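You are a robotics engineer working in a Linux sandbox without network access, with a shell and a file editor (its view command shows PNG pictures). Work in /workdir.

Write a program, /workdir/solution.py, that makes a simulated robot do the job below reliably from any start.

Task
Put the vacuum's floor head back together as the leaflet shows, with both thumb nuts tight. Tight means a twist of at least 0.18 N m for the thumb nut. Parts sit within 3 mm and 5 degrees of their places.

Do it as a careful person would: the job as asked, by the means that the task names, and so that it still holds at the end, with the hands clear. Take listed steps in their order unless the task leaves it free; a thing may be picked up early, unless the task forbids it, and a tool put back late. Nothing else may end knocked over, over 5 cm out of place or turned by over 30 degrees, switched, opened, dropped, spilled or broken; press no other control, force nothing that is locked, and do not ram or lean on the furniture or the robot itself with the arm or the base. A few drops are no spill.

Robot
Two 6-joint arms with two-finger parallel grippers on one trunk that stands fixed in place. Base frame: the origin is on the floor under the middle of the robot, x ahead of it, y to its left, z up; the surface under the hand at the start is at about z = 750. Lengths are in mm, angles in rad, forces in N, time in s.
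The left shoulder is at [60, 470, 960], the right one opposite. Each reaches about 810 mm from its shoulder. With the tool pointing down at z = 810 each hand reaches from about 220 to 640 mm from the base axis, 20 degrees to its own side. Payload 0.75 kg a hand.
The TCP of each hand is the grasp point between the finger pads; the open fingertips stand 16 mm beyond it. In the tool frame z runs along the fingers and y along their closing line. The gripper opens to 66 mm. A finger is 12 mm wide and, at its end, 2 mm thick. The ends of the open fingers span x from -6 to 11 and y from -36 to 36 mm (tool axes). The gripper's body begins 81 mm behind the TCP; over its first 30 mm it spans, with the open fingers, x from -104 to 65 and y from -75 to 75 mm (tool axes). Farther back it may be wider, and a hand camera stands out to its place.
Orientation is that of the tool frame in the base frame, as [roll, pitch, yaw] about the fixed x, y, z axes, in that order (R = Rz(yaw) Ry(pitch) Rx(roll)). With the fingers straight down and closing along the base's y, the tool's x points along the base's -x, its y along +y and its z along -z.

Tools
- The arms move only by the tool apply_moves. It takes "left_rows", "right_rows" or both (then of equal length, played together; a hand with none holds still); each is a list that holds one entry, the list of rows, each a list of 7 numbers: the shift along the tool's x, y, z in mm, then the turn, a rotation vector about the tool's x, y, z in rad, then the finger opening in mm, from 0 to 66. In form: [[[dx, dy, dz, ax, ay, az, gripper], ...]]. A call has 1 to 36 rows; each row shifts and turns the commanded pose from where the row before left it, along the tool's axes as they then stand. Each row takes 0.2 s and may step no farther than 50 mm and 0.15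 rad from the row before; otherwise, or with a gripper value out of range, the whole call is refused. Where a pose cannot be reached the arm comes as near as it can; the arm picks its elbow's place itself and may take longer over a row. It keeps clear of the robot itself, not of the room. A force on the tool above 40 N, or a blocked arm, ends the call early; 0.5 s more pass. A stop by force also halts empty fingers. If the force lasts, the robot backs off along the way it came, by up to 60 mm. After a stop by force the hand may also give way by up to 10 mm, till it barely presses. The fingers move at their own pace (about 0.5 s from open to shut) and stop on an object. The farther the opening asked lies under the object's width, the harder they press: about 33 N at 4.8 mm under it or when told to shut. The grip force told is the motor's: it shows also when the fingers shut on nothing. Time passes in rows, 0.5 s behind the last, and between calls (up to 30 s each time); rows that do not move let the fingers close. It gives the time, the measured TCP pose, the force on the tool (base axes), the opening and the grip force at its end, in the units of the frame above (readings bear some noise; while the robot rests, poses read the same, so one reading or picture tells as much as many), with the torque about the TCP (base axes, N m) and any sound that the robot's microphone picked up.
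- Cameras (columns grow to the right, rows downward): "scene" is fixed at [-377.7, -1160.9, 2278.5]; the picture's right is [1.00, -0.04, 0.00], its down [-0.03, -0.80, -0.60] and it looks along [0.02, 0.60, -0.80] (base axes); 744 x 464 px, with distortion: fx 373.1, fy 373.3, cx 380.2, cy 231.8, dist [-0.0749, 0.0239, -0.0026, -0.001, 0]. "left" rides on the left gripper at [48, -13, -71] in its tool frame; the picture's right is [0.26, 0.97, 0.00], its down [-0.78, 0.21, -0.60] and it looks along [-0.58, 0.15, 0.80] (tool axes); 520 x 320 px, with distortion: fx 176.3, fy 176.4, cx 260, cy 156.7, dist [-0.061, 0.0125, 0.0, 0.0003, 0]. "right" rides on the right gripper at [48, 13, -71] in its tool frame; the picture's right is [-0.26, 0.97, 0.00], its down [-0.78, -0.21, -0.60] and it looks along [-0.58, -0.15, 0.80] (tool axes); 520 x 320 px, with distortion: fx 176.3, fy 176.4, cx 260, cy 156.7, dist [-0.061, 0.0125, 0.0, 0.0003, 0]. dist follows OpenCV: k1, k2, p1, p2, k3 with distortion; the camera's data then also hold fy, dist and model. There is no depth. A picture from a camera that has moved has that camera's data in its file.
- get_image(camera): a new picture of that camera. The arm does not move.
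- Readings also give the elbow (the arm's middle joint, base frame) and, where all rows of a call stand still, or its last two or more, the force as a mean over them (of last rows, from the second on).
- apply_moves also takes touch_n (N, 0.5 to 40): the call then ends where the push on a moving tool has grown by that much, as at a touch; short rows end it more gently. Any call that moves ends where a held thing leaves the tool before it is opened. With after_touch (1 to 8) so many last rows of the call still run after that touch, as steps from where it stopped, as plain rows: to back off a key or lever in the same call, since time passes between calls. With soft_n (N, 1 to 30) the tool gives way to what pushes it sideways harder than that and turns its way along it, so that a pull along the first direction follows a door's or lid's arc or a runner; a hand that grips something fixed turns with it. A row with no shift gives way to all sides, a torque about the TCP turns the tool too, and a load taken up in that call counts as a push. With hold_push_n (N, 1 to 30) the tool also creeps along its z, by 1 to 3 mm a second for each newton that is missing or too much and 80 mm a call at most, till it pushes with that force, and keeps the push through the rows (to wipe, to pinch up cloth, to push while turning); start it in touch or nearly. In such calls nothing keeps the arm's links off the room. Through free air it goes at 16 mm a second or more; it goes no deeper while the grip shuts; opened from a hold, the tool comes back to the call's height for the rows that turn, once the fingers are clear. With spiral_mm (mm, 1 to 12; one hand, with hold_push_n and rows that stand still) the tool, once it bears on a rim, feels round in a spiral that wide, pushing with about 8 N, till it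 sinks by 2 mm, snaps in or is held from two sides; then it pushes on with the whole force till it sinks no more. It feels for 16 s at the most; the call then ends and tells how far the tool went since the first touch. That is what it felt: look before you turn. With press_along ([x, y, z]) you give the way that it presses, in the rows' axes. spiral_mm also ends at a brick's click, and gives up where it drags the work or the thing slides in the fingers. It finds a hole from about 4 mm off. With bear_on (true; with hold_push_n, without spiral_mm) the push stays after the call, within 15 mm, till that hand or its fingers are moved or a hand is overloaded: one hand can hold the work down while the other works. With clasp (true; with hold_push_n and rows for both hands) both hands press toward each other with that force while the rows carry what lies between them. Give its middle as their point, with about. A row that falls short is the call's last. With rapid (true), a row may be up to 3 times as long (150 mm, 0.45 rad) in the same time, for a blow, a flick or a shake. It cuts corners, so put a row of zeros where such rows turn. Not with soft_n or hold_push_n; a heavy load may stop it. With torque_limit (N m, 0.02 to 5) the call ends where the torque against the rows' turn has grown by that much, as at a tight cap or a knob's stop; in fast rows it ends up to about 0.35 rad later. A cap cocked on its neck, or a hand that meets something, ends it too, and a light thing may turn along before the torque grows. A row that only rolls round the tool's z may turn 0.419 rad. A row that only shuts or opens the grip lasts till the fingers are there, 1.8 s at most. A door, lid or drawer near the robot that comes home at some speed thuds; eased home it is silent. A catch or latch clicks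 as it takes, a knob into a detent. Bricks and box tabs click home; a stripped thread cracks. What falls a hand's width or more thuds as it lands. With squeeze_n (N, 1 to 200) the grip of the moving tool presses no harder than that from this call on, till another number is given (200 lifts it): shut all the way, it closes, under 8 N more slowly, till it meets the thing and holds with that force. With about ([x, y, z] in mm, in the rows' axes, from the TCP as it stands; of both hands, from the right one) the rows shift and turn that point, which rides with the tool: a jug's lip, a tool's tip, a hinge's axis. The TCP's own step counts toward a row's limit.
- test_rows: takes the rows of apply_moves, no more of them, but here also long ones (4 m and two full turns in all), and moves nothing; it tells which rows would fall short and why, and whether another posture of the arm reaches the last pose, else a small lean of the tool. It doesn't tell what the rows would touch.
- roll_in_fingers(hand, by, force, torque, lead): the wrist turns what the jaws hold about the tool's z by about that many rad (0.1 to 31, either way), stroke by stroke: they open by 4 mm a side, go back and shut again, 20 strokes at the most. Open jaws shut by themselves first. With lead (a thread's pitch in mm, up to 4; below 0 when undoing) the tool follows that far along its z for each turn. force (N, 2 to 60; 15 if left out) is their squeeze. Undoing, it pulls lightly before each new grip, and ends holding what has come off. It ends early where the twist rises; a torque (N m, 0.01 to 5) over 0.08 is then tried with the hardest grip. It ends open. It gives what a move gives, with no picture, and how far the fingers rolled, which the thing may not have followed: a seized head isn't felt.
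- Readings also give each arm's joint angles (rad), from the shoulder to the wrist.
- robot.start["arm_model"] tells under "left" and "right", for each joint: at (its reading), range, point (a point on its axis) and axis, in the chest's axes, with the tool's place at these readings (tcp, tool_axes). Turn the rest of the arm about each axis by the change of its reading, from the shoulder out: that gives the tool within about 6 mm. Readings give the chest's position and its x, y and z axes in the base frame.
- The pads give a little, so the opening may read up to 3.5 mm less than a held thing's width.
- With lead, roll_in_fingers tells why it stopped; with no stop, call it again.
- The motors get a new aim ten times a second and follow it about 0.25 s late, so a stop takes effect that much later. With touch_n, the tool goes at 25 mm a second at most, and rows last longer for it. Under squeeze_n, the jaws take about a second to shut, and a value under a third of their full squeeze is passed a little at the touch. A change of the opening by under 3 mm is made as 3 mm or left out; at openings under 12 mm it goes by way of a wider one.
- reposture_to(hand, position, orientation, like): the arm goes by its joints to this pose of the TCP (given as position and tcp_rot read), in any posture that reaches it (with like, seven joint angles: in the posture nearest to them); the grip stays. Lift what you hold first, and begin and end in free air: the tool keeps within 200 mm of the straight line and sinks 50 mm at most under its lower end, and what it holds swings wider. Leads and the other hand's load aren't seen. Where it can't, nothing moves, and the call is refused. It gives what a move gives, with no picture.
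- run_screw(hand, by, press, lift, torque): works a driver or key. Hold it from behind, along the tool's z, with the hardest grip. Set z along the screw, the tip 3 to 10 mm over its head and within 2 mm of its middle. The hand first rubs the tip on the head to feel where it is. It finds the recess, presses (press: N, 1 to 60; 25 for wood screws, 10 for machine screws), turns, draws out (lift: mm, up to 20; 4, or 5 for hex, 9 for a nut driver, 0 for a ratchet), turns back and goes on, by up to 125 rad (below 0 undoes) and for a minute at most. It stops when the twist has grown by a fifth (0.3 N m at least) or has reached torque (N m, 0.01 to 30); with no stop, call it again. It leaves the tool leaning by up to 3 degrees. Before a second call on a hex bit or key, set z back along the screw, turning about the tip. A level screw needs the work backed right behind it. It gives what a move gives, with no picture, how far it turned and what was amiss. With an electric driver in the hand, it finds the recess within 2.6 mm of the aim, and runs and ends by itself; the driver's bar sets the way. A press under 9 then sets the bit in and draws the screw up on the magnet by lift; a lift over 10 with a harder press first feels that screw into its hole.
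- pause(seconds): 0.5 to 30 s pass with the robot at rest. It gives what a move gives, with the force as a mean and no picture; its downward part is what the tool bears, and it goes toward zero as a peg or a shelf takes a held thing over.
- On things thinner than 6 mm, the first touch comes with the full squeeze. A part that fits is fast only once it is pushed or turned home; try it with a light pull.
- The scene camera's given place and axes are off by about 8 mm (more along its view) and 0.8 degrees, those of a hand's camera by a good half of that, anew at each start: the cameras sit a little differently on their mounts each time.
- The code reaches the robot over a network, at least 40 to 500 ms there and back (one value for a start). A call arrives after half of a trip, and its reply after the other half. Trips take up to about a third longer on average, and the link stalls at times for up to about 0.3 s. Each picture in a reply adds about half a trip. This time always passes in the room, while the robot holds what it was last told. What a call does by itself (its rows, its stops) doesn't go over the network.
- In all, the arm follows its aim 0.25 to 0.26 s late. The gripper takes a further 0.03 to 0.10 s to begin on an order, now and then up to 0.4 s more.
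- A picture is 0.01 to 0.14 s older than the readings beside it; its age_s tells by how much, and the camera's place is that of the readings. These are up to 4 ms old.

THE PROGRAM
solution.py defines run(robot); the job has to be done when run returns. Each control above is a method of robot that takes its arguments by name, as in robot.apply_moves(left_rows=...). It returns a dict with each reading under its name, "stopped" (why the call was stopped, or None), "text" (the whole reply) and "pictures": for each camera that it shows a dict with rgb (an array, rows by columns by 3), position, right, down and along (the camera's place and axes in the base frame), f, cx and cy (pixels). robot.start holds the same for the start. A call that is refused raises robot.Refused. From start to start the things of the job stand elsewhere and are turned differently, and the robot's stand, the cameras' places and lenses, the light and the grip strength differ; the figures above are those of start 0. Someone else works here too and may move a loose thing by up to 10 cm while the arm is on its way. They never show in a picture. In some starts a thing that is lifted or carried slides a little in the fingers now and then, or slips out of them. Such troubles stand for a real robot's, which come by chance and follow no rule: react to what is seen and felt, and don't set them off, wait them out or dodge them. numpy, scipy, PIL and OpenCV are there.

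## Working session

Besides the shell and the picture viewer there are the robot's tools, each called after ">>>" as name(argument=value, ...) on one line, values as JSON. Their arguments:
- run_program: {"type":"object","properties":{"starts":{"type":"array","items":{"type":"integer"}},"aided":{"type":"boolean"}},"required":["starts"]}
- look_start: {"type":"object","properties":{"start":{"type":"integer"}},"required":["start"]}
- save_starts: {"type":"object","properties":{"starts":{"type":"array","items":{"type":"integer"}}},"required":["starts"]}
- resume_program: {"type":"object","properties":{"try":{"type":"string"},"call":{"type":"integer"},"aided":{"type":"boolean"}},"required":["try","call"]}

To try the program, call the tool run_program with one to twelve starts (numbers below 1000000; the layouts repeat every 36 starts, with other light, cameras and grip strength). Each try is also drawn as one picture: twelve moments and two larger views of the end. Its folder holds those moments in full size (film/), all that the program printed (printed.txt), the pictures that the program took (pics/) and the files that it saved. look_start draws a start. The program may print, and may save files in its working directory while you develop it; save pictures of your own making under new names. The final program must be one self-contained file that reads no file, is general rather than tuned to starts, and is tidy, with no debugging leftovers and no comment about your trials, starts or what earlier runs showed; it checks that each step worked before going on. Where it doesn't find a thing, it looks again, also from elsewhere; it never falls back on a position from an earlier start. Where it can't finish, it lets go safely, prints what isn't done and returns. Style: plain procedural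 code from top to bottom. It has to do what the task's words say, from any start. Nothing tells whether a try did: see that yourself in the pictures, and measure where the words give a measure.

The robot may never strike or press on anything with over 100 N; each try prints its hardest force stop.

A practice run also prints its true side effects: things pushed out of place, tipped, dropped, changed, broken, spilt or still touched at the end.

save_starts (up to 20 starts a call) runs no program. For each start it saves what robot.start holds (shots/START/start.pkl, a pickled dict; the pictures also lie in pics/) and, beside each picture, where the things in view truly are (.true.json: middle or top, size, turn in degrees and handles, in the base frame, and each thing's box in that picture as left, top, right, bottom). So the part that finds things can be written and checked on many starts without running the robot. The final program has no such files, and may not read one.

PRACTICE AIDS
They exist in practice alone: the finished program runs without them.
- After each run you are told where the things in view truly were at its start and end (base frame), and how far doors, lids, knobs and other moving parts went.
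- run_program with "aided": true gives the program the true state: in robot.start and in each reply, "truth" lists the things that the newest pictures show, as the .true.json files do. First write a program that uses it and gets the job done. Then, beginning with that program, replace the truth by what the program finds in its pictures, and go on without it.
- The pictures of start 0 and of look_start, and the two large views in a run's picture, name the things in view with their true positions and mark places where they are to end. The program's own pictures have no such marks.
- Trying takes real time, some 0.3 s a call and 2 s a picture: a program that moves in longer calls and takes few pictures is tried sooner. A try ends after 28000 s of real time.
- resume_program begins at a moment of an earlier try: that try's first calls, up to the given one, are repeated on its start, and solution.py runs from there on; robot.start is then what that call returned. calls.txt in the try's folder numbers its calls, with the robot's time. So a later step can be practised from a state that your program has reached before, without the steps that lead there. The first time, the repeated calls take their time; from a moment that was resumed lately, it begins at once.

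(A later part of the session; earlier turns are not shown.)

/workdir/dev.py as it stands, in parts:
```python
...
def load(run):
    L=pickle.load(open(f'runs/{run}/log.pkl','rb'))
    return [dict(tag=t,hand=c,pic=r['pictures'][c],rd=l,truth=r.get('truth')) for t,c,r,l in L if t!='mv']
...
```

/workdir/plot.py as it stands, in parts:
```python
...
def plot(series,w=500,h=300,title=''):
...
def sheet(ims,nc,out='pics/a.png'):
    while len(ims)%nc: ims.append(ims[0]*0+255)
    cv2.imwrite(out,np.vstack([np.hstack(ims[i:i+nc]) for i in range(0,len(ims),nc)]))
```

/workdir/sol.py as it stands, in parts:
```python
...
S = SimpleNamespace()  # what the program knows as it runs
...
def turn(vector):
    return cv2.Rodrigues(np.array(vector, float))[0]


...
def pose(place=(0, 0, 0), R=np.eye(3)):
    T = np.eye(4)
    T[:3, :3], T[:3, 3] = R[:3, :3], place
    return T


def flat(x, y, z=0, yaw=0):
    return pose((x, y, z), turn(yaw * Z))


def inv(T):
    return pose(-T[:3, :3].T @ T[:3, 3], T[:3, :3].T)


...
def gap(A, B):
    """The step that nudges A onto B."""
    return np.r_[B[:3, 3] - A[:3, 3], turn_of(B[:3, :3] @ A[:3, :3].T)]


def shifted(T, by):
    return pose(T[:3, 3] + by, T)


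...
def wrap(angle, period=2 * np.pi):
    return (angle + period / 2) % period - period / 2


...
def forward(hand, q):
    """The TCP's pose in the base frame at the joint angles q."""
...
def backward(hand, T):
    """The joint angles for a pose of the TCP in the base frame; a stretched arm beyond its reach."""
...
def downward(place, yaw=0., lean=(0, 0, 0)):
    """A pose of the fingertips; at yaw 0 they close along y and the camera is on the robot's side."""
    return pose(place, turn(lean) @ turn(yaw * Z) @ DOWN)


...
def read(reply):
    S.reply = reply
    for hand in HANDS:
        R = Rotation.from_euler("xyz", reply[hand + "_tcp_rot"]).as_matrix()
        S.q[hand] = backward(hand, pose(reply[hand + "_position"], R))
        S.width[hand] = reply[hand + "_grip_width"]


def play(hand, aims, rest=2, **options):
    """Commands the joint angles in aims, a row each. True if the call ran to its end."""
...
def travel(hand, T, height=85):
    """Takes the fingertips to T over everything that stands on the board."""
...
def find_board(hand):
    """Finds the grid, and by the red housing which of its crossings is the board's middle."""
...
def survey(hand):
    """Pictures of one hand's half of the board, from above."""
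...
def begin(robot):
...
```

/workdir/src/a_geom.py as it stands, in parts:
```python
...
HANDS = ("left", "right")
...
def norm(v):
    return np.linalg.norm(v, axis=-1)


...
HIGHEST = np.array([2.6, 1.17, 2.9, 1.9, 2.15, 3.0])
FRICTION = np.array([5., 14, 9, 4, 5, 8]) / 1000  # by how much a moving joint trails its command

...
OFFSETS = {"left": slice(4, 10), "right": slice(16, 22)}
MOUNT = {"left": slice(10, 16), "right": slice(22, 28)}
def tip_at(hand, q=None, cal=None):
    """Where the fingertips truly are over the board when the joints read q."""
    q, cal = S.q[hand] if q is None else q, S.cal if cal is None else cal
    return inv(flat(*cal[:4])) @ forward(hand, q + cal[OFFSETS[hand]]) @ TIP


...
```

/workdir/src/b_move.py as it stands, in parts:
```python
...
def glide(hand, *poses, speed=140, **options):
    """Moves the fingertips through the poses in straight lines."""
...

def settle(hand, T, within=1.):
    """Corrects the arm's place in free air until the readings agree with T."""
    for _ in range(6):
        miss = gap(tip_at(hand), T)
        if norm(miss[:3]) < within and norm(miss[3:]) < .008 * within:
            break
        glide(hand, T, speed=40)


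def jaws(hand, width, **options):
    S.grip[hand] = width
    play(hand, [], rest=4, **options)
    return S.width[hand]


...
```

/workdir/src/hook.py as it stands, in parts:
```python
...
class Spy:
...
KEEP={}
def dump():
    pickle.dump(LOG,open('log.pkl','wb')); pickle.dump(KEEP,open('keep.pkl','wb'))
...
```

View /workdir/pics/a.png

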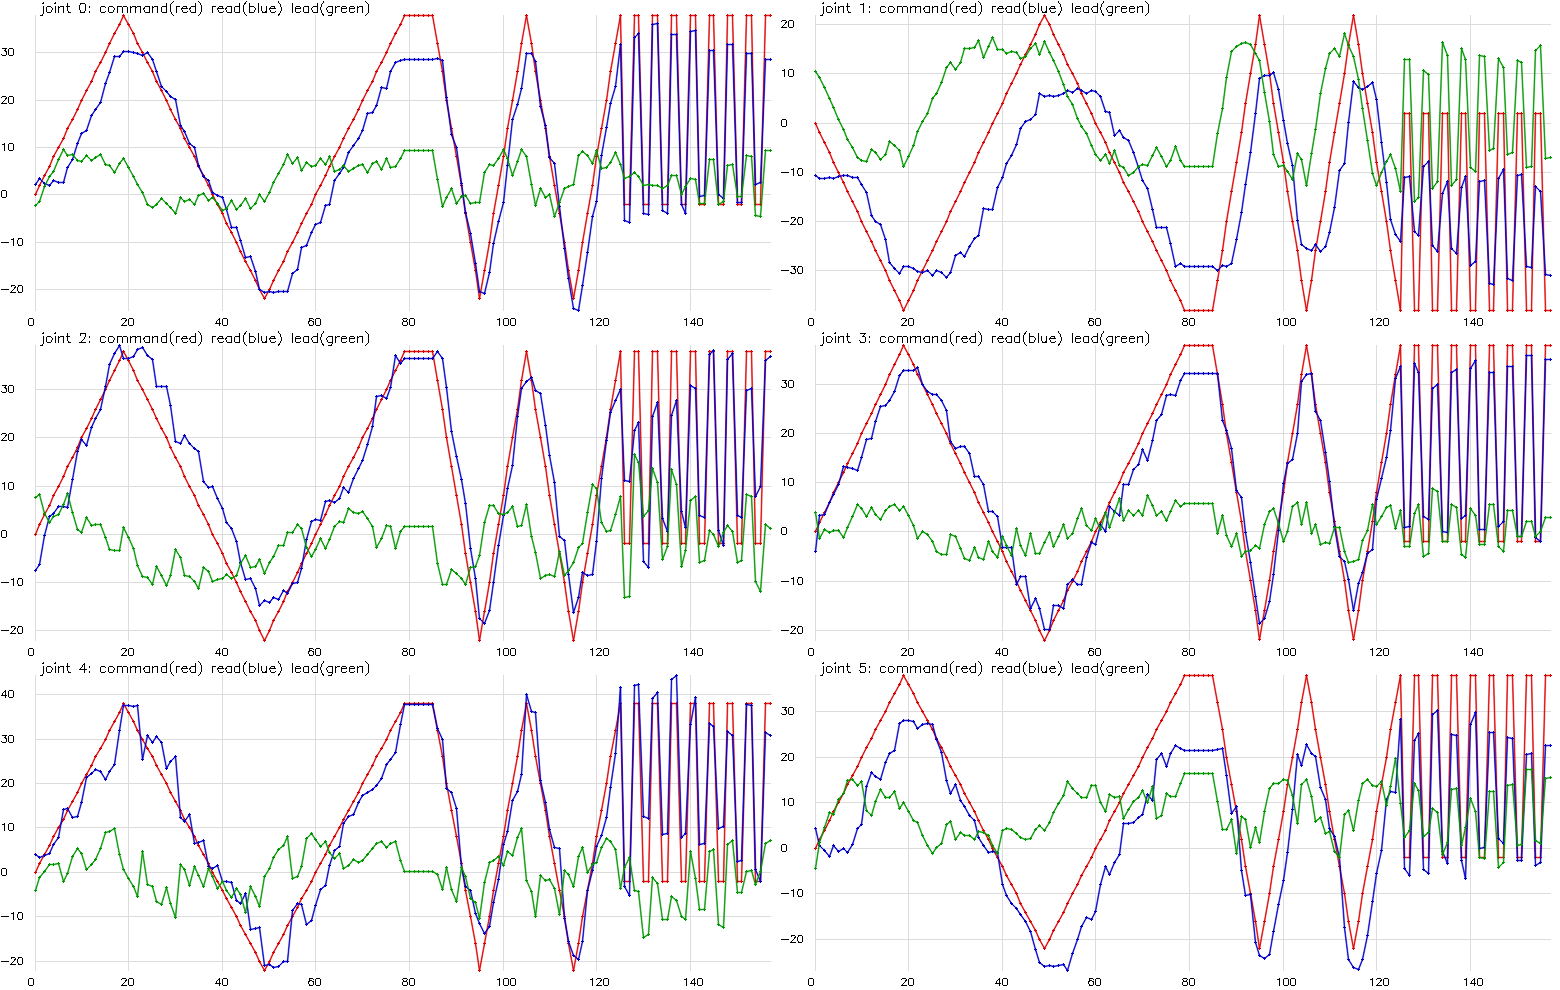

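```bash
cd /workdir && cat > t3.py <<'E'
from plot import *; import pickle,sys
from sol import *
np.set_printoptions(precision=2, suppress=True, linewidth=220)
R=pickle.load(open(f'runs/{sys.argv[1]}/keep.pkl','rb'))['R']
G=np.array([gap(forward('right',r[1]),forward('right',r[2])) for r in R])*[1,1,1,1e3,1e3,1e3]
Q=np.array([r[2] for r in R])*1000
for a,b in ((10,20),(33,50),(64,80)):
    print('cart',np.diff(G[a:b],axis=0).std(0),'joint',np.diff(Q[a:b],axis=0).std(0))
print(np.c_[np.diff(Q[32:50],axis=0),np.diff(G[32:50],axis=0)])
print(np.c_[np.diff(Q[63:87],axis=0),np.diff(G[63:87],axis=0)])
L=pickle.load(open(f'runs/{sys.argv[1]}/log.pkl','rb'))
for l in L[66:78]: print(l[2]['right_tcp_rot'],l[2]['right_joint angles'],l[2]['right_torque'],l[2]['right_ft_force'])
E
python t3.py 012_start0; head -5 runs/012_start0/calls.txt | cut -c1-300
```

```text
cart [0.44 0.48 0.52 1.66 2.29 3.62] joint [1.26 1.8  2.32 1.32 2.98 2.93]
cart [0.43 0.5  0.48 1.49 3.95 3.02] joint [1.41 1.72 1.84 2.95 3.33 1.67]
cart [0.5  0.53 0.45 1.61 2.25 3.21] joint [1.31 1.75 2.32 2.22 1.76 2.97]
[[-2.57  2.05 -1.75 -1.49  1.58 -1.99 -0.44 -0.68 -0.06 -2.42  3.07 -0.72]
 [-0.9   1.66 -0.91 -4.59 -6.41 -1.17  0.36  0.43 -0.16  0.87 -4.29  1.26]
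 [-3.83  0.56 -0.62 -0.1   0.13 -3.79 -0.14 -0.87  0.34 -0.2   2.69 -0.8 ]
 [-2.38  5.45 -6.32 -1.54  0.49 -1.77  0.47  0.34 -0.46 -0.85  1.44 -0.77]
 [-0.65 -0.19 -1.3  -5.58 -5.98 -1.47  0.57  0.54  0.84  1.5  -6.2   2.25]
 [-2.66  0.13  0.14  0.01 -0.27  0.33 -0.63 -0.55  0.34 -0.17  2.68 -3.81]
 [-0.68  4.52 -2.45 -0.93  0.64 -0.33 -1.03  0.15 -1.06 -2.65  4.01 -0.77]
 [-0.39  1.97 -2.1  -6.26 -3.65 -6.89  0.27  0.26  0.04 -1.42 -3.97  8.26]
 [-2.48  2.88 -2.91 -0.04  0.04 -2.46 -0.23 -0.04 -0.16 -0.14  2.68 -0.82]
 [-3.81  1.51 -1.21 -0.03 -0.29 -1.8  -0.03 -0.73  0.04 -0.13  2.68 -2.83]
 [-0.09  2.27 -2.62 -7.41 -4.09 -1.09  0.47  0.37  0.03 -1.85 -5.19  3.23]
 [-2.72  3.27 -4.36  1.45 -0.71 -1.3   0.07  0.48  0.03  2.09  2.32 -2.86]
 [-3.48  1.44 -3.66 -0.02  2.22 -1.48  0.07 -0.42  0.73 -0.1   2.68 -2.84]
 [ 0.12  0.42  0.33 -6.39 -7.92 -2.24  0.27  0.58  0.13  0.7  -6.5   4.18]
 [-3.19  0.93 -2.03  1.96  0.2  -4.   -0.32 -0.11  0.53  1.82  3.28 -0.85]
 [-3.74  4.3  -3.62 -1.98  0.19 -2.93  0.48 -0.71 -0.67 -1.98  2.07 -0.85]
 [-0.64 -0.56  1.02 -4.34 -8.57 -0.8   0.28  0.6   0.43  2.66 -5.89  1.17]]
[[ 5.1  -4.65 -0.6  -0.95  3.45  2.55 -0.06  1.27  1.96  0.79 -4.6   3.81]
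 [ 1.52  0.96  0.92 -0.86  0.79  1.82  0.74 -0.33 -1.14 -2.28 -1.36  0.89]
 [ 1.25 -1.53  2.23  6.34  5.33  6.72 -0.86 -0.22 -0.24 -0.2   5.57 -7.25]
 [ 3.12 -0.46 -1.02 -0.01  1.48  0.15  0.54  0.78  0.06  0.23 -2.69  3.8 ]
 [ 1.38 -2.61  2.86  2.99  0.56  0.21  0.14 -0.01  0.06  1.57 -0.19  0.71]
 [ 1.53 -3.04  2.15  1.08  2.62  1.13  0.24 -0.31  0.46 -0.33 -0.77  0.8 ]
 [ 1.68 -2.59  1.72  3.    1.66  0.55  0.14  0.2   0.36  1.59 -0.2   0.69]
 [ 3.71 -1.66  3.34 -2.15  0.52  4.49 -0.16 -0.1  -0.54 -2.89 -2.59  0.94]
 [ 0.08 -4.12  3.68  4.06  0.7  -1.45  0.34 -0.4   0.56  2.75  0.14  0.61]
 [ 1.59 -3.68  6.34  4.12  0.97  8.94 -0.86 -0.59 -0.34 -0.2   2.4  -8.27]
 [ 3.78 -0.06  0.2   1.14  1.57  1.35 -0.16  0.81 -0.45 -0.27 -0.77  2.77]
 [-0.33  0.06 -0.66  3.88  3.19 -2.75  0.84 -0.18 -0.25  1.08  1.71  1.65]
 [ 3.74 -3.3   2.13  0.15  1.07  2.72 -0.16  0.52  0.55  0.32 -2.69  1.76]
 [ 1.83 -4.74  6.65 -0.19  1.62  1.84 -0.46 -1.17  0.05 -2.44 -0.38  0.9 ]
 [ 0.43  0.7  -1.65  3.12  6.2  -0.68  0.44 -0.27 -0.25 -1.36  3.07  0.77]
 [ 0.2  -0.69  1.12  1.49  4.51 -0.36  0.45 -0.86 -0.35 -2.2   1.77  0.86]
 [ 0.    0.    0.    0.    0.    0.    0.    0.    0.    0.    0.    0.  ]
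 [ 0.    0.    0.    0.    0.    0.    0.    0.    0.    0.    0.    0.  ]
 [ 0.    0.    0.    0.    0.    0.    0.    0.    0.    0.    0.    0.  ]
 [ 0.    0.    0.    0.    0.    0.    0.    0.    0.    0.    0.    0.  ]
 [ 0.    0.    0.    0.    0.    0.    0.    0.    0.    0.    0.    0.  ]
 [ 0.    0.    0.    0.    0.    0.    0.    0.    0.    0.    0.    0.  ]
 [ 0.15 -0.78  1.51  0.01 -5.3   0.11 -4.23  1.3   1.24  2.2   4.85 -2.45]]
[-3.138, -0.037, -2.843] [0.78, 0.574, 0.0, 1.438, 0.016, 1.164, 0.475] [0.03, -0.16, 0.09] [8.6, 7.0, -4.5]
[-3.138, -0.035, -2.84] [0.784, 0.569, 0.0, 1.44, 0.016, 1.168, 0.476] [0.05, -0.19, 0.16] [9.6, 8.2, -3.7]
[-3.136, -0.037, -2.84] [0.785, 0.569, 0.0, 1.442, 0.016, 1.168, 0.476] [-0.07, -0.07, 0.13] [8.9, 8.4, -2.7]
[-3.138, -0.045, -2.848] [0.787, 0.569, 0.0, 1.442, 0.019, 1.175, 0.485] [0.07, -0.12, 0.05] [4.1, 5.0, -3.2]
[-3.138, -0.045, -2.845] [0.791, 0.567, 0.0, 1.442, 0.019, 1.175, 0.485] [-0.09, 0.01, 0.1] [10.3, 8.3, -2.8]
[-3.14, -0.047, -2.845] [0.791, 0.565, 0.0, 1.443, 0.023, 1.176, 0.485] [0.05, -0.14, 0.13] [8.8, 8.3, -3.4]
[-3.14, -0.049, -2.845] [0.794, 0.562, 0.0, 1.447, 0.023, 1.178, 0.487] [0.01, -0.05, 0.17] [10.0, 9.2, -2.8]
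[-3.142, -0.051, -2.845] [0.796, 0.56, 0.0, 1.447, 0.026, 1.18, 0.487] [0.07, -0.14, 0.14] [9.6, 9.4, -2.3]
[-3.139, -0.052, -2.845] [0.798, 0.559, 0.0, 1.45, 0.026, 1.18, 0.489] [-0.06, -0.06, 0.16] [9.1, 9.1, -2.4]
[3.141, -0.054, -2.845] [0.798, 0.555, 0.0, 1.454, 0.03, 1.182, 0.489] [0.0, -0.11, 0.09] [10.5, 8.6, -3.7]
[3.14, -0.059, -2.854] [0.799, 0.55, 0.0, 1.461, 0.033, 1.183, 0.497] [-0.05, -0.1, 0.13] [7.3, 7.1, -2.5]
[3.14, -0.061, -2.852] [0.803, 0.55, 0.0, 1.461, 0.035, 1.185, 0.499] [-0.03, -0.05, 0.14] [9.2, 9.4, -3.3]
1 3.0 s apply_moves
2 5.7 s apply_moves
3 6.9 s apply_moves
4 8.0 s apply_moves
5 9.2 s apply_moves
```

```bash
cd /workdir && cat > t4.py <<'E'
from plot import *; import pickle,sys
from sol import *
np.set_printoptions(precision=2, suppress=True, linewidth=220)
L=pickle.load(open(f'runs/{sys.argv[1]}/log.pkl','rb')); h='right'
P=lambda r:pose(r[h+'_position'],Rotation.from_euler('xyz',r[h+'_tcp_rot']).as_matrix())
T=P(L[0][2]); C=[];Q=[];E=[]
for name,kw,r in L[1:]:
    if h+'_rows' not in kw: continue
    for row in kw[h+'_rows'][0]: T=T@pose(row[:3],turn(row[3:6]))
    C.append(T); Q.append(backward(h,P(r))); E.append(np.r_[r[h+'_position'],r[h+'_tcp_rot']])
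Q=np.array(Q)*1000; E=np.array(E)
CE=np.array([np.r_[T[:3,3],Rotation.from_matrix(T[:3,:3]).as_euler('xyz')] for T in C])
d=(E-CE); d[:,3:]=wrap(d[:,3:])*1000
print(np.c_[CE[33:52,:3],CE[33:52,3:]*1000,d[33:52]])
def cmd(e,ph=np.zeros(6)):
    st=np.array([1,1,1,.01,.01,.01]); e=np.round((e+ph*st)/st)*st
    return backward(h,pose(e[:3],Rotation.from_euler('xyz',e[3:]).as_matrix()))*1000
A=np.array([cmd(e) for e in CE]); t=np.arange(len(A))
sheet([plot([(t,A[:,j]-A[0,j]),(t,Q[:,j]-A[0,j]),(t,A[:,j]-Q[:,j])],780,330,f'joint {j}: command(red) read(blue) lead(green)') for j in range(6)],2)
E
python t4.py 012_start0
```

```text
[[  391.52  -130.23   859.8  -3140.28   -35.72 -2845.55    -3.32     1.83     2.5     -9.9     -1.28    -1.45]
 [  393.06  -130.55   859.36 -3139.71   -33.09 -2844.76    -3.76     1.15     2.44    -8.48    -4.91    -2.24]
 [  394.6   -130.87   858.93 -3139.12   -30.46 -2843.98    -3.4      1.57     2.27    -8.07    -0.54    -1.02]
 [  396.14  -131.2    858.5  -3138.52   -27.83 -2843.19    -3.54     0.7      2.6     -8.66    -3.17    -1.81]
 [  397.68  -131.53   858.07 -3137.91   -25.21 -2842.39    -3.08     1.03     2.13    -8.27    -4.79    -2.61]
 [  399.22  -131.87   857.64 -3137.29   -22.6  -2841.59    -2.52     1.57     2.96    -7.89     1.6     -0.41]
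 [  400.76  -132.21   857.22 -3136.66   -19.98 -2840.78    -3.16     1.01     3.28    -8.53    -1.02    -4.22]
 [  402.29  -132.55   856.79 -3136.02   -17.37 -2839.97    -4.19     1.15     2.21    -7.17    -5.63    -5.03]
 [  403.83  -132.91   856.36 -3135.36   -14.77 -2839.15    -3.93     1.41     2.24    -4.64    -2.23     3.15]
 [  405.36  -133.26   855.93 -3134.7    -12.16 -2838.33    -4.16     1.36     2.07    -5.3     -4.84     2.33]
 [  406.9   -133.62   855.51 -3134.02    -9.57 -2837.5     -4.2      0.62     2.09    -5.98    -7.43    -0.5 ]
 [  408.43  -133.99   855.08 -3133.33    -6.97 -2836.67    -3.73     0.99     2.12    -2.67    -3.03     2.67]
 [  409.96  -134.36   854.65 -3132.64    -4.38 -2835.83    -3.66     1.46     2.15    -5.36    -4.62    -0.17]
 [  411.49  -134.73   854.23 -3131.93    -1.8  -2834.99    -3.59     1.03     2.87    -6.07    -7.2     -3.01]
 [  413.02  -135.11   853.81 -3131.21     0.78 -2834.14    -3.32     1.61     2.99    -4.79    -0.78     1.14]
 [  414.55  -135.5    853.38 -3130.48     3.36 -2833.28    -3.65     1.5      3.52    -7.52    -3.36     0.28]
 [  416.08  -135.88   852.96 -3129.73     5.93 -2832.43    -3.18     0.78     2.84    -6.27    -5.93    -0.57]
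 [  417.6   -136.28   852.54 -3128.98     8.5  -2831.56    -2.9      1.38     3.26    -7.02     0.5      0.56]
 [  416.08  -135.88   852.96 -3129.73     5.93 -2832.43    -1.38     1.08     2.84    -6.27     3.07     1.43]]
```

View /workdir/pics/a.png

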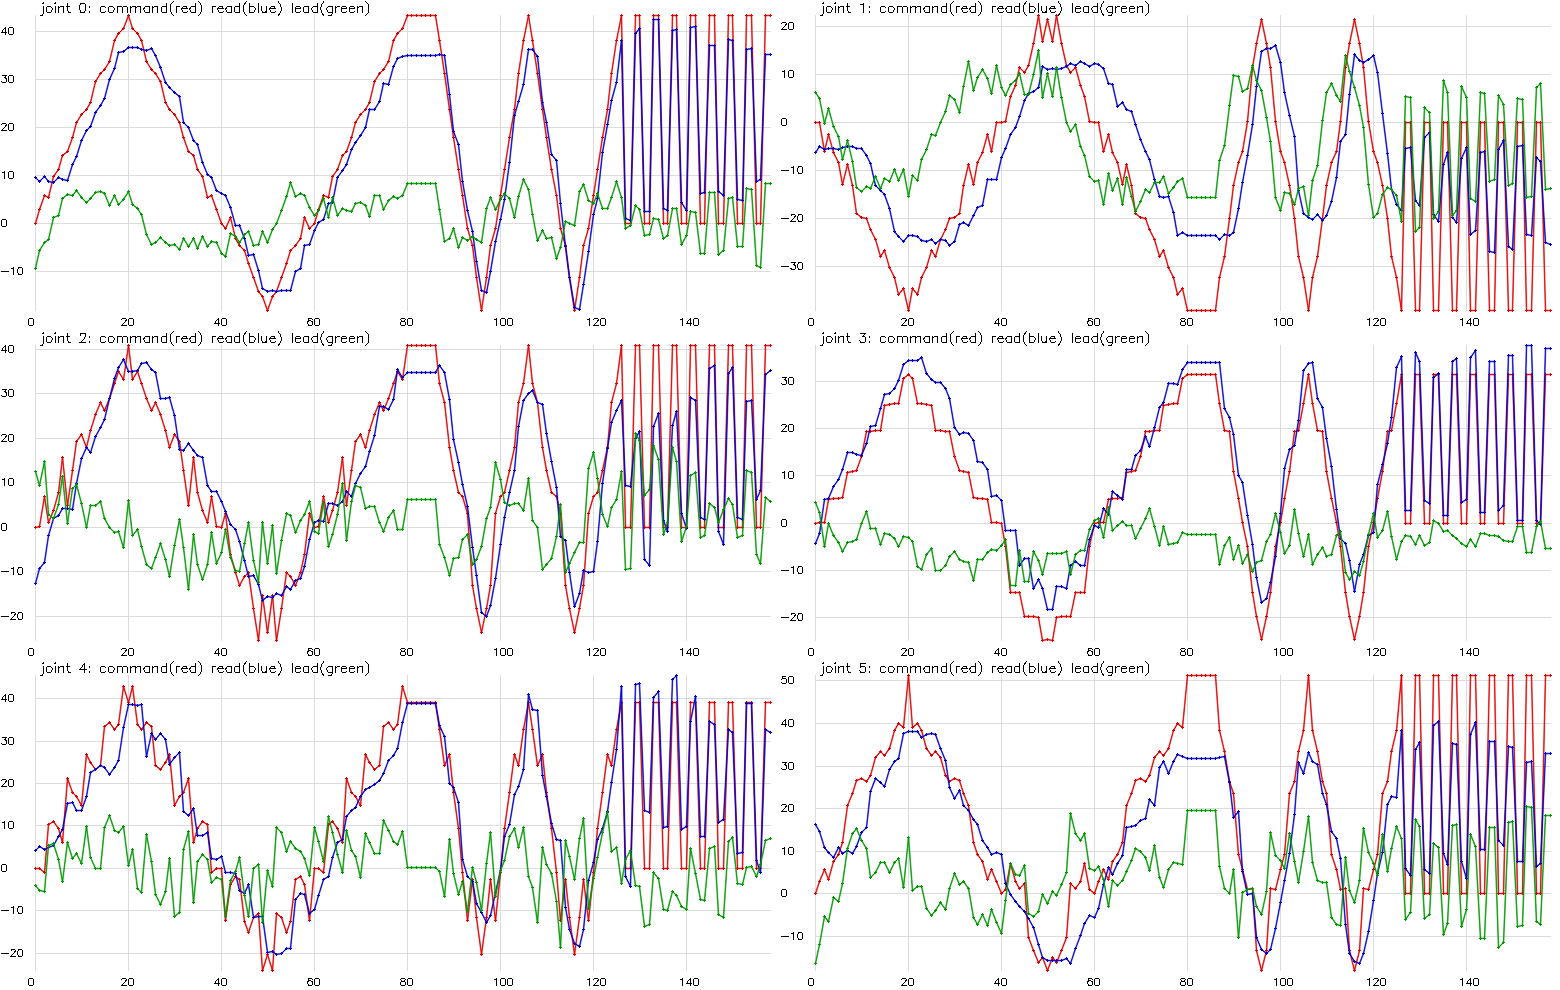

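```bash
cd /workdir && cat > x2.py <<'E'
def run(robot):
    begin(Spy(robot)); R=KEEP['R']=[]
    h='right'
    travel(h,inv(flat(*S.cal[:4]))@downward((400,-130,850),0.3))
    def rec(tag):
        r=S.reply; a=r[h+'_joint angles']; R.append((tag,S.aim[h].copy(),S.q[h].copy(),np.array([a[0],a[1],a[3],a[4],a[5],a[6]]),r['clock']))
    for j,st in ((5,.001),(4,.001),(0,.0005),(2,.001),(1,.001)):
        play(h,[S.aim[h]+np.eye(6)[j]*.01*i for i in (1,2,3,4)],rest=0); rec(f'j{j}')
        for i in range(30): play(h,[S.aim[h]+np.eye(6)[j]*st],rest=0); rec(f'j{j}')
    for d,tag in ((X,'x'),(Z,'z')):
        for s in [4]*4+[.25]*30:
            play(h,[backward(h,shifted(forward(h,S.aim[h]),s*d))],rest=0)
            if s<1: rec(tag)
    dump()
E
./mk x2.py; cat > t2.py <<'E'
from plot import *; import pickle,sys
from sol import *
R=pickle.load(open(f'runs/{sys.argv[1]}/keep.pkl','rb'))['R']; ims=[]
for tag in dict.fromkeys(r[0] for r in R):
    A=np.array([r[1] for r in R if r[0]==tag])*1000; J=np.array([r[3] for r in R if r[0]==tag])*1000; t=np.arange(len(A))
    ims.append(plot([(t,J[:,j]-J[0,j]) for j in range(6)],520,330,tag+' joints red,blue,green,orange,purple,teal'))
    if tag in 'xz':
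        P=np.array([forward('right',r[2])[:3,3] for r in R if r[0]==tag]); ims.append(plot([(t,P[:,j]-P[0,j]) for j in range(3)],520,330,tag+' xyz'))
sheet(ims,3)
E
```

```text
(no output)
```

>>> run_program(starts=[0], aided=true)

```text
start 0: the program ran to its end; ended at 269 s after 225 calls; force stops 0; side effects: none; picture: runs/013_start0/film.png
truly, at the start (base frame, mm): bearing block middle [371.0, 345.0, 777.0], turned 52.0 degrees; small wheel middle [303.0, -333.0, 779.0], turned -46.0 degrees; bearing block middle [304.0, 74.0, 777.0], turned 138.0 degrees; small wheel middle [625.0, -118.0, 779.0], turned 130.0 degrees; brush roller middle [575.0, 250.0, 775.0], turned -178.0 degrees; sole plate middle [530.0, -295.0, 774.0], turned -90.0 degrees; thumb nut middle [343.0, -408.0, 765.0], turned -4.0 degrees; thumb nut middle [422.0, -162.0, 765.0], turned 165.0 degrees; floor head housing middle [484.0, 0.0, 781.0], turned -90.0 degrees; vacuum repair board middle [485.0, 0.0, 764.0], turned -90.0 degrees
truly, at the end (base frame, mm): bearing block middle [371.0, 345.0, 777.0], turned 52.0 degrees; small wheel middle [303.0, -333.0, 779.0], turned -46.0 degrees; bearing block middle [304.0, 74.0, 777.0], turned 138.0 degrees; small wheel middle [625.0, -118.0, 779.0], turned 130.0 degrees; brush roller middle [575.0, 250.0, 775.0], turned -178.0 degrees; sole plate middle [530.0, -295.0, 774.0], turned -90.0 degrees; thumb nut middle [343.0, -408.0, 765.0], turned -4.0 degrees; thumb nut middle [422.0, -162.0, 765.0], turned 165.0 degrees; floor head housing middle [484.0, 0.0, 781.0], turned -90.0 degrees; vacuum repair board middle [485.0, 0.0, 764.0], turned -90.0 degrees; floor head leaflet middle [798.0, -95.0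, 883.0], turned -86.0 degrees
```

```bash
cd /workdir && python t2.py 013_start0
```

```text
(no output)
```

View /workdir/pics/a.png

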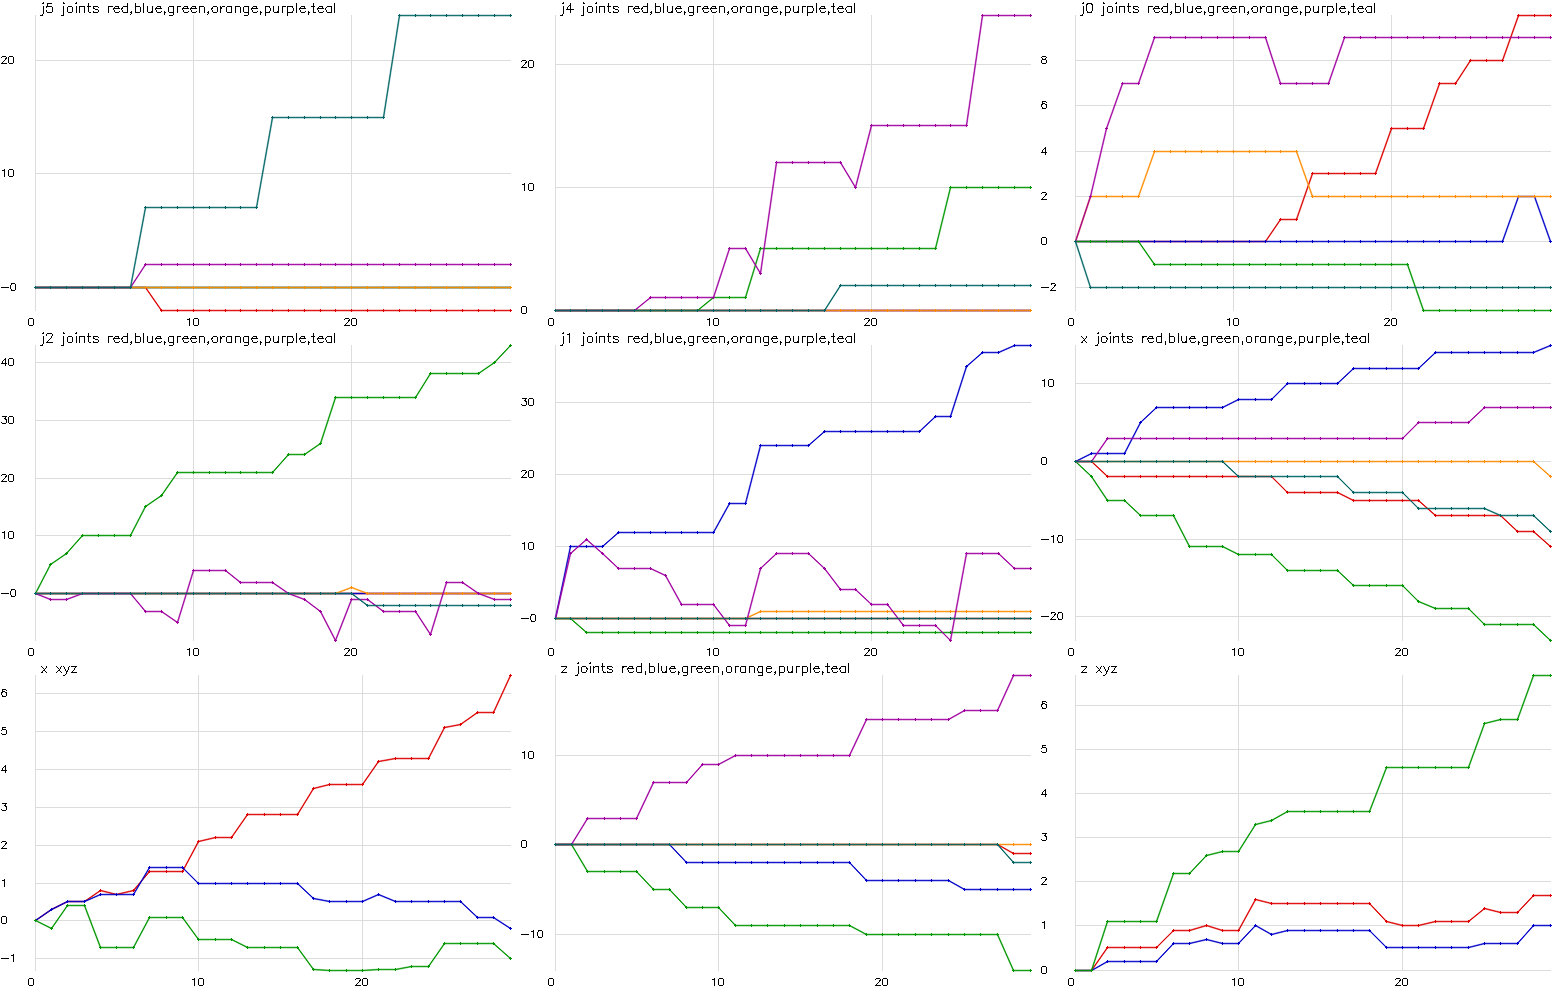

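```bash
cd /workdir && cat > x2.py <<'E'
def run(robot):
    begin(Spy(robot)); R=KEEP['R']=[]
    h='right'; E=np.eye(6)
    travel(h,inv(flat(*S.cal[:4]))@downward((400,-130,850),0.3))
    def rec(tag):
        r=S.reply; a=r[h+'_joint angles']; R.append((tag,S.aim[h].copy(),S.q[h].copy(),np.array([a[0],a[1],a[3],a[4],a[5],a[6]]),r['clock']))
    for j,st,tw in ((1,.001,.012),(4,.001,.012),(2,.001,.03)):
        play(h,[S.aim[h]+E[j]*.01*i for i in (1,2,3,4)],rest=0); rec(f'j{j}')
        for i in range(24): play(h,[S.aim[h]+E[j]*st+E[5]*tw,S.aim[h]+E[j]*st],rest=0); rec(f'j{j}')
    for tag,st,n in (('roll1',.001,44),('roll3',.003,24),('roll-5',-.005,20)):
        for i in range(n): play(h,[S.aim[h]+E[5]*st],rest=0); rec(tag)
    dump()
E
./mk x2.py
```

```text
(no output)
```

>>> run_program(starts=[0], aided=true)

```text
start 0: the program ran to its end; ended at 212 s after 165 calls; force stops 0; side effects: none; picture: runs/014_start0/film.png
truly, at the start (base frame, mm): bearing block middle [371.0, 345.0, 777.0], turned 52.0 degrees; small wheel middle [303.0, -333.0, 779.0], turned -46.0 degrees; bearing block middle [304.0, 74.0, 777.0], turned 138.0 degrees; small wheel middle [625.0, -118.0, 779.0], turned 130.0 degrees; brush roller middle [575.0, 250.0, 775.0], turned -178.0 degrees; sole plate middle [530.0, -295.0, 774.0], turned -90.0 degrees; thumb nut middle [343.0, -408.0, 765.0], turned -4.0 degrees; thumb nut middle [422.0, -162.0, 765.0], turned 165.0 degrees; floor head housing middle [484.0, 0.0, 781.0], turned -90.0 degrees; vacuum repair board middle [485.0, 0.0, 764.0], turned -90.0 degrees
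truly, at the end (base frame, mm): bearing block middle [371.0, 345.0, 777.0], turned 52.0 degrees; small wheel middle [303.0, -333.0, 779.0], turned -46.0 degrees; bearing block middle [304.0, 74.0, 777.0], turned 138.0 degrees; small wheel middle [625.0, -118.0, 779.0], turned 130.0 degrees; brush roller middle [575.0, 250.0, 775.0], turned -178.0 degrees; sole plate middle [530.0, -295.0, 774.0], turned -90.0 degrees; thumb nut middle [343.0, -408.0, 765.0], turned -4.0 degrees; thumb nut middle [422.0, -162.0, 765.0], turned 165.0 degrees; floor head housing middle [484.0, 0.0, 781.0], turned -90.0 degrees; vacuum repair board middle [485.0, 0.0, 764.0], turned -90.0 degrees; floor head leaflet middle [798.0, -95.0, 883.0], turned -86.0 degrees
```

```bash
cd /workdir && python t2.py 014_start0
```

```text
(no output)
```

View /workdir/pics/a.png

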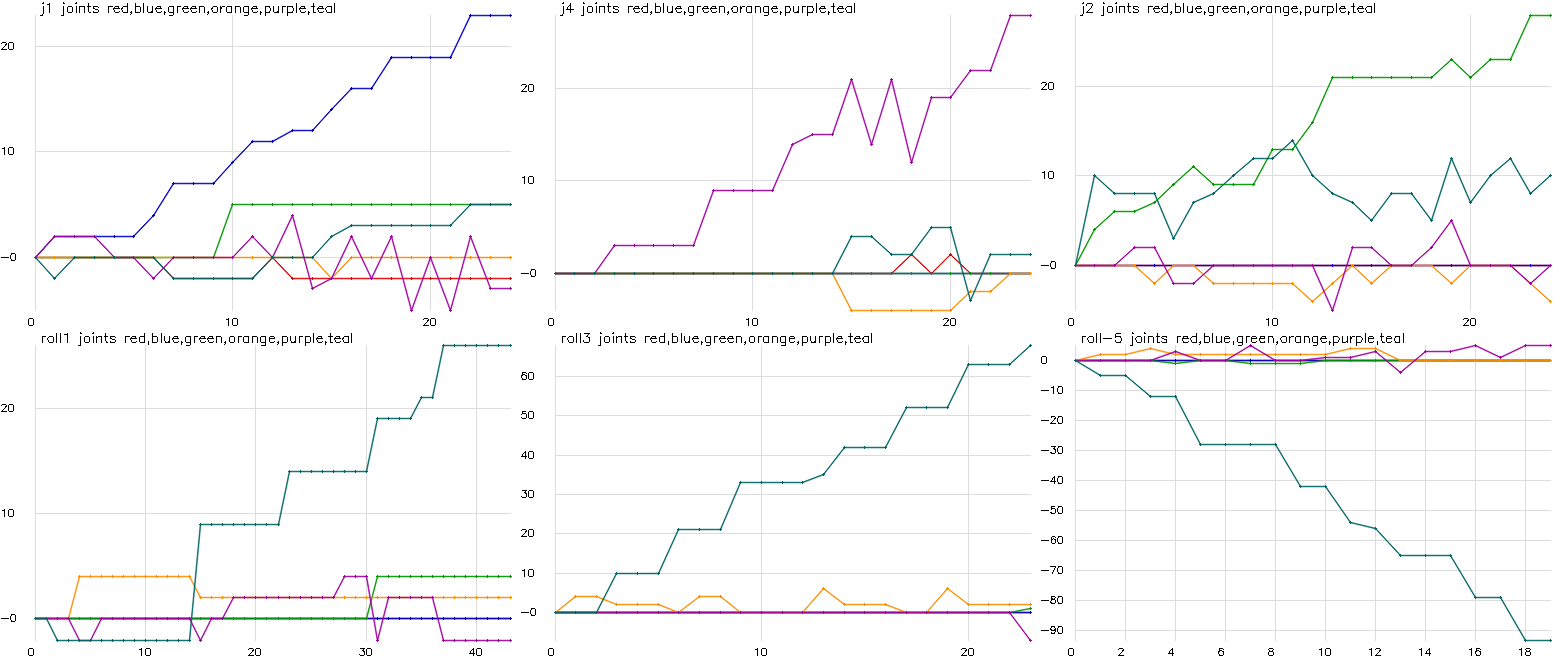

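```bash
cd /workdir && cat > x2.py <<'E'
def run(robot):
    begin(Spy(robot)); R=KEEP['R']=[]
    h='right'; E=np.eye(6)
    travel(h,inv(flat(*S.cal[:4]))@downward((400,-130,850),0.3))
    def rec(tag):
        r=S.reply; a=r[h+'_joint angles']; R.append((tag,S.aim[h].copy(),S.q[h].copy(),np.array([a[0],a[1],a[3],a[4],a[5],a[6]]),r['clock']))
    def rp(q):
        T=forward(h,q); read(S.robot.reposture_to(hand=h,position=T[:3,3].tolist(),orientation=Rotation.from_matrix(T[:3,:3]).as_euler('xyz').tolist(),like=[q[0],q[1],0.,*q[2:]])); S.aim[h]=q
    for j,st in ((1,.0015),(4,.0015),(5,.0015)):
        rp(S.aim[h]+E[j]*.04); rec(f'j{j}')
        for i in range(16): rp(S.aim[h]+E[j]*st); rec(f'j{j}')
    print([r[4] for r in R][:5]); print(np.array([r[1]-r[2] for r in R])[::4]*1000)
    dump()
VERB=150
E
./mk x2.py
```

```text
(no output)
```

>>> run_program(starts=[0], aided=true)

```text
start 0: the program ran to its end; ended at 66 s after 53 calls; force stops 0; side effects: none; picture: runs/015_start0/film.png
truly, at the start (base frame, mm): bearing block middle [371.0, 345.0, 777.0], turned 52.0 degrees; small wheel middle [303.0, -333.0, 779.0], turned -46.0 degrees; bearing block middle [304.0, 74.0, 777.0], turned 138.0 degrees; small wheel middle [625.0, -118.0, 779.0], turned 130.0 degrees; brush roller middle [575.0, 250.0, 775.0], turned -178.0 degrees; sole plate middle [530.0, -295.0, 774.0], turned -90.0 degrees; thumb nut middle [343.0, -408.0, 765.0], turned -4.0 degrees; thumb nut middle [422.0, -162.0, 765.0], turned 165.0 degrees; floor head housing middle [484.0, 0.0, 781.0], turned -90.0 degrees; vacuum repair board middle [485.0, 0.0, 764.0], turned -90.0 degrees
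truly, at the end (base frame, mm): bearing block middle [371.0, 345.0, 777.0], turned 52.0 degrees; small wheel middle [303.0, -333.0, 779.0], turned -46.0 degrees; bearing block middle [304.0, 74.0, 777.0], turned 138.0 degrees; small wheel middle [625.0, -118.0, 779.0], turned 130.0 degrees; brush roller middle [575.0, 250.0, 775.0], turned -178.0 degrees; sole plate middle [530.0, -295.0, 774.0], turned -90.0 degrees; thumb nut middle [343.0, -408.0, 765.0], turned -4.0 degrees; thumb nut middle [422.0, -162.0, 765.0], turned 165.0 degrees; floor head housing middle [484.0, 0.0, 781.0], turned -90.0 degrees; vacuum repair board middle [485.0, 0.0, 764.0], turned -90.0 degrees; floor head leaflet middle [798.0, -95.0, 883.0], turned -86.0 degrees; dice tower kit board middle [576.0, 0.0, 466.0], turned -90.0 degrees
[6.9, 8.1, 9.2, 10.3, 11.4]
[[ -3.89  -6.86  -3.05   0.01   2.11   0.83]
 [ -4.36  -9.91  -9.79   0.12  -1.33   0.94]
 [ -4.57  -5.17  -8.76   0.63   2.03   0.43]
 [ -4.21 -10.13 -11.05  -0.25  -3.48   0.88]
 [ -3.72  -6.11 -10.9   -0.74   1.94   0.46]
 [ -4.46  -8.54 -10.87  -0.18   4.61   0.49]
 [ -4.14  -9.21 -10.89  -0.19   6.83   1.06]
 [ -4.08 -10.04  -8.85  -0.3    2.69   1.67]
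 [ -4.33  -8.93 -11.09  -0.4    5.36   1.73]
 [ -1.78  -8.33 -11.89   0.21   3.53   5.6 ]
 [ -1.78  -8.33 -11.89   0.21   3.53  11.6 ]
 [ -2.18 -11.72  -8.29   1.18  -0.33   8.17]
 [ -1.69 -10.95  -9.8    0.38  -0.04   5.07]]
```

```bash
cd /workdir && python t2.py 015_start0
```

```text
(no output)
```

View /workdir/pics/a.png

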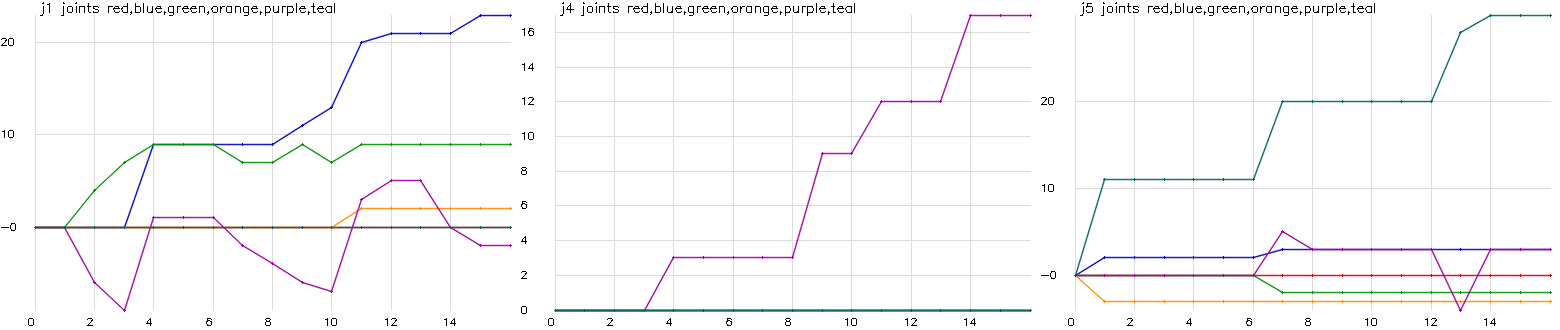

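```bash
cd /workdir && python - <<'E'
import re
p='src/a_geom.py'; s=open(p).read()
s=s.replace("np.array([5., 14, 9, 4, 5, 8])","np.array([4.5, 11, 6, 3, 4, 4])"); open(p,'w').write(s)
p='src/b_move.py'; s=open(p).read()
a=s.index('def settle'); b=s.index('def jaws')
s=s[:a]+'''def creep(hand, place, height_matters=.3):
    """One small shift of the command, chosen so that the joints' friction leaves the tips at place."""
    q, now, lead = S.q[hand], tip_at(hand), S.aim[hand] - S.q[hand]
    J = np.array([gap(now, tip_at(hand, q + 1e-4 * e)) / 1e-4 for e in np.eye(6)])
    wanted, best = place - now[:3, 3], place - now[:3, 3]
    for spacing in (1, .2):
        shifts = best + spacing * np.mgrid[-8:9, -8:9, -8:9].reshape(3, -1).T
        pull = lead + shifts @ np.linalg.inv(J)[:3]
        motion = (pull - np.clip(pull, -FRICTION, FRICTION)) @ J
        best = shifts[np.argmin((((motion[:, :3] - wanted) * [1, 1, height_matters]) ** 2).sum(1)
                                + (25 * norm(motion[:, 3:])) ** 2 + .004 * norm(shifts - wanted) ** 2)]
    start, shift = forward(hand, S.aim[hand]), turn(S.cal[3] * Z) @ best
    count = int(norm(shift) / 3) + 2
    done = play(hand, [backward(hand, shifted(start, shift * (i + 1) / count)) for i in range(count)], rest=1)
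    moved = S.q[hand] - q
    S.aim[hand] = S.q[hand] + np.where(np.abs(moved) > .003, FRICTION * np.sign(moved),
                                       np.clip(S.aim[hand] - S.q[hand], -FRICTION, FRICTION))
    return done


'''+s[b:]
open(p,'w').write(s)
E
cat > x1.py <<'E'
def run(robot):
    begin(Spy(robot))
    try:
        V=[]
        for h in HANDS:
            find_board(h); V+=survey(h); print(h,S.cal[:4],S.cal[OFFSETS[h]]*1000,S.cal[MOUNT[h]][:3],''.join(str(int(v.located)) for v in V))
        KEEP['views']=[{**v.__dict__,'rgb':v.rgb.astype(np.uint8),'free':v.free.astype(np.uint8)} for v in V]; KEEP['cal']=S.cal; KEEP['mount']=S.mount
        rng=np.random.default_rng(int(S.cal[4]*1e6)%1000); R=KEEP['R']=[]
        for k in range(MOTION):
                T=inv(flat(*S.cal[:4]))@downward((rng.uniform(380,440),-rng.uniform(60,200),759+65),rng.uniform(-1,1))
                travel(h,shifted(T,20*Z)); row=[gap(tip_at(h),T)]
                for dz in (10,4,0,0,0):
                    G=shifted(T,dz*Z)
                    if k%2: creep(h,G[:3,3])
                    else: glide(h,G if norm(gap(tip_at(h),G)[3:])>.012 else pose(G[:3,3],tip_at(h)),speed=25)
                    row.append(gap(tip_at(h),G))
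                R.append((k%2,row)); travel(h,shifted(T,[-30,-60,40]))
    except Exception: traceback.print_exc(file=__import__('sys').stdout)
    dump()
MOTION=6
E
./mk x1.py
```

```text
(no output)
```

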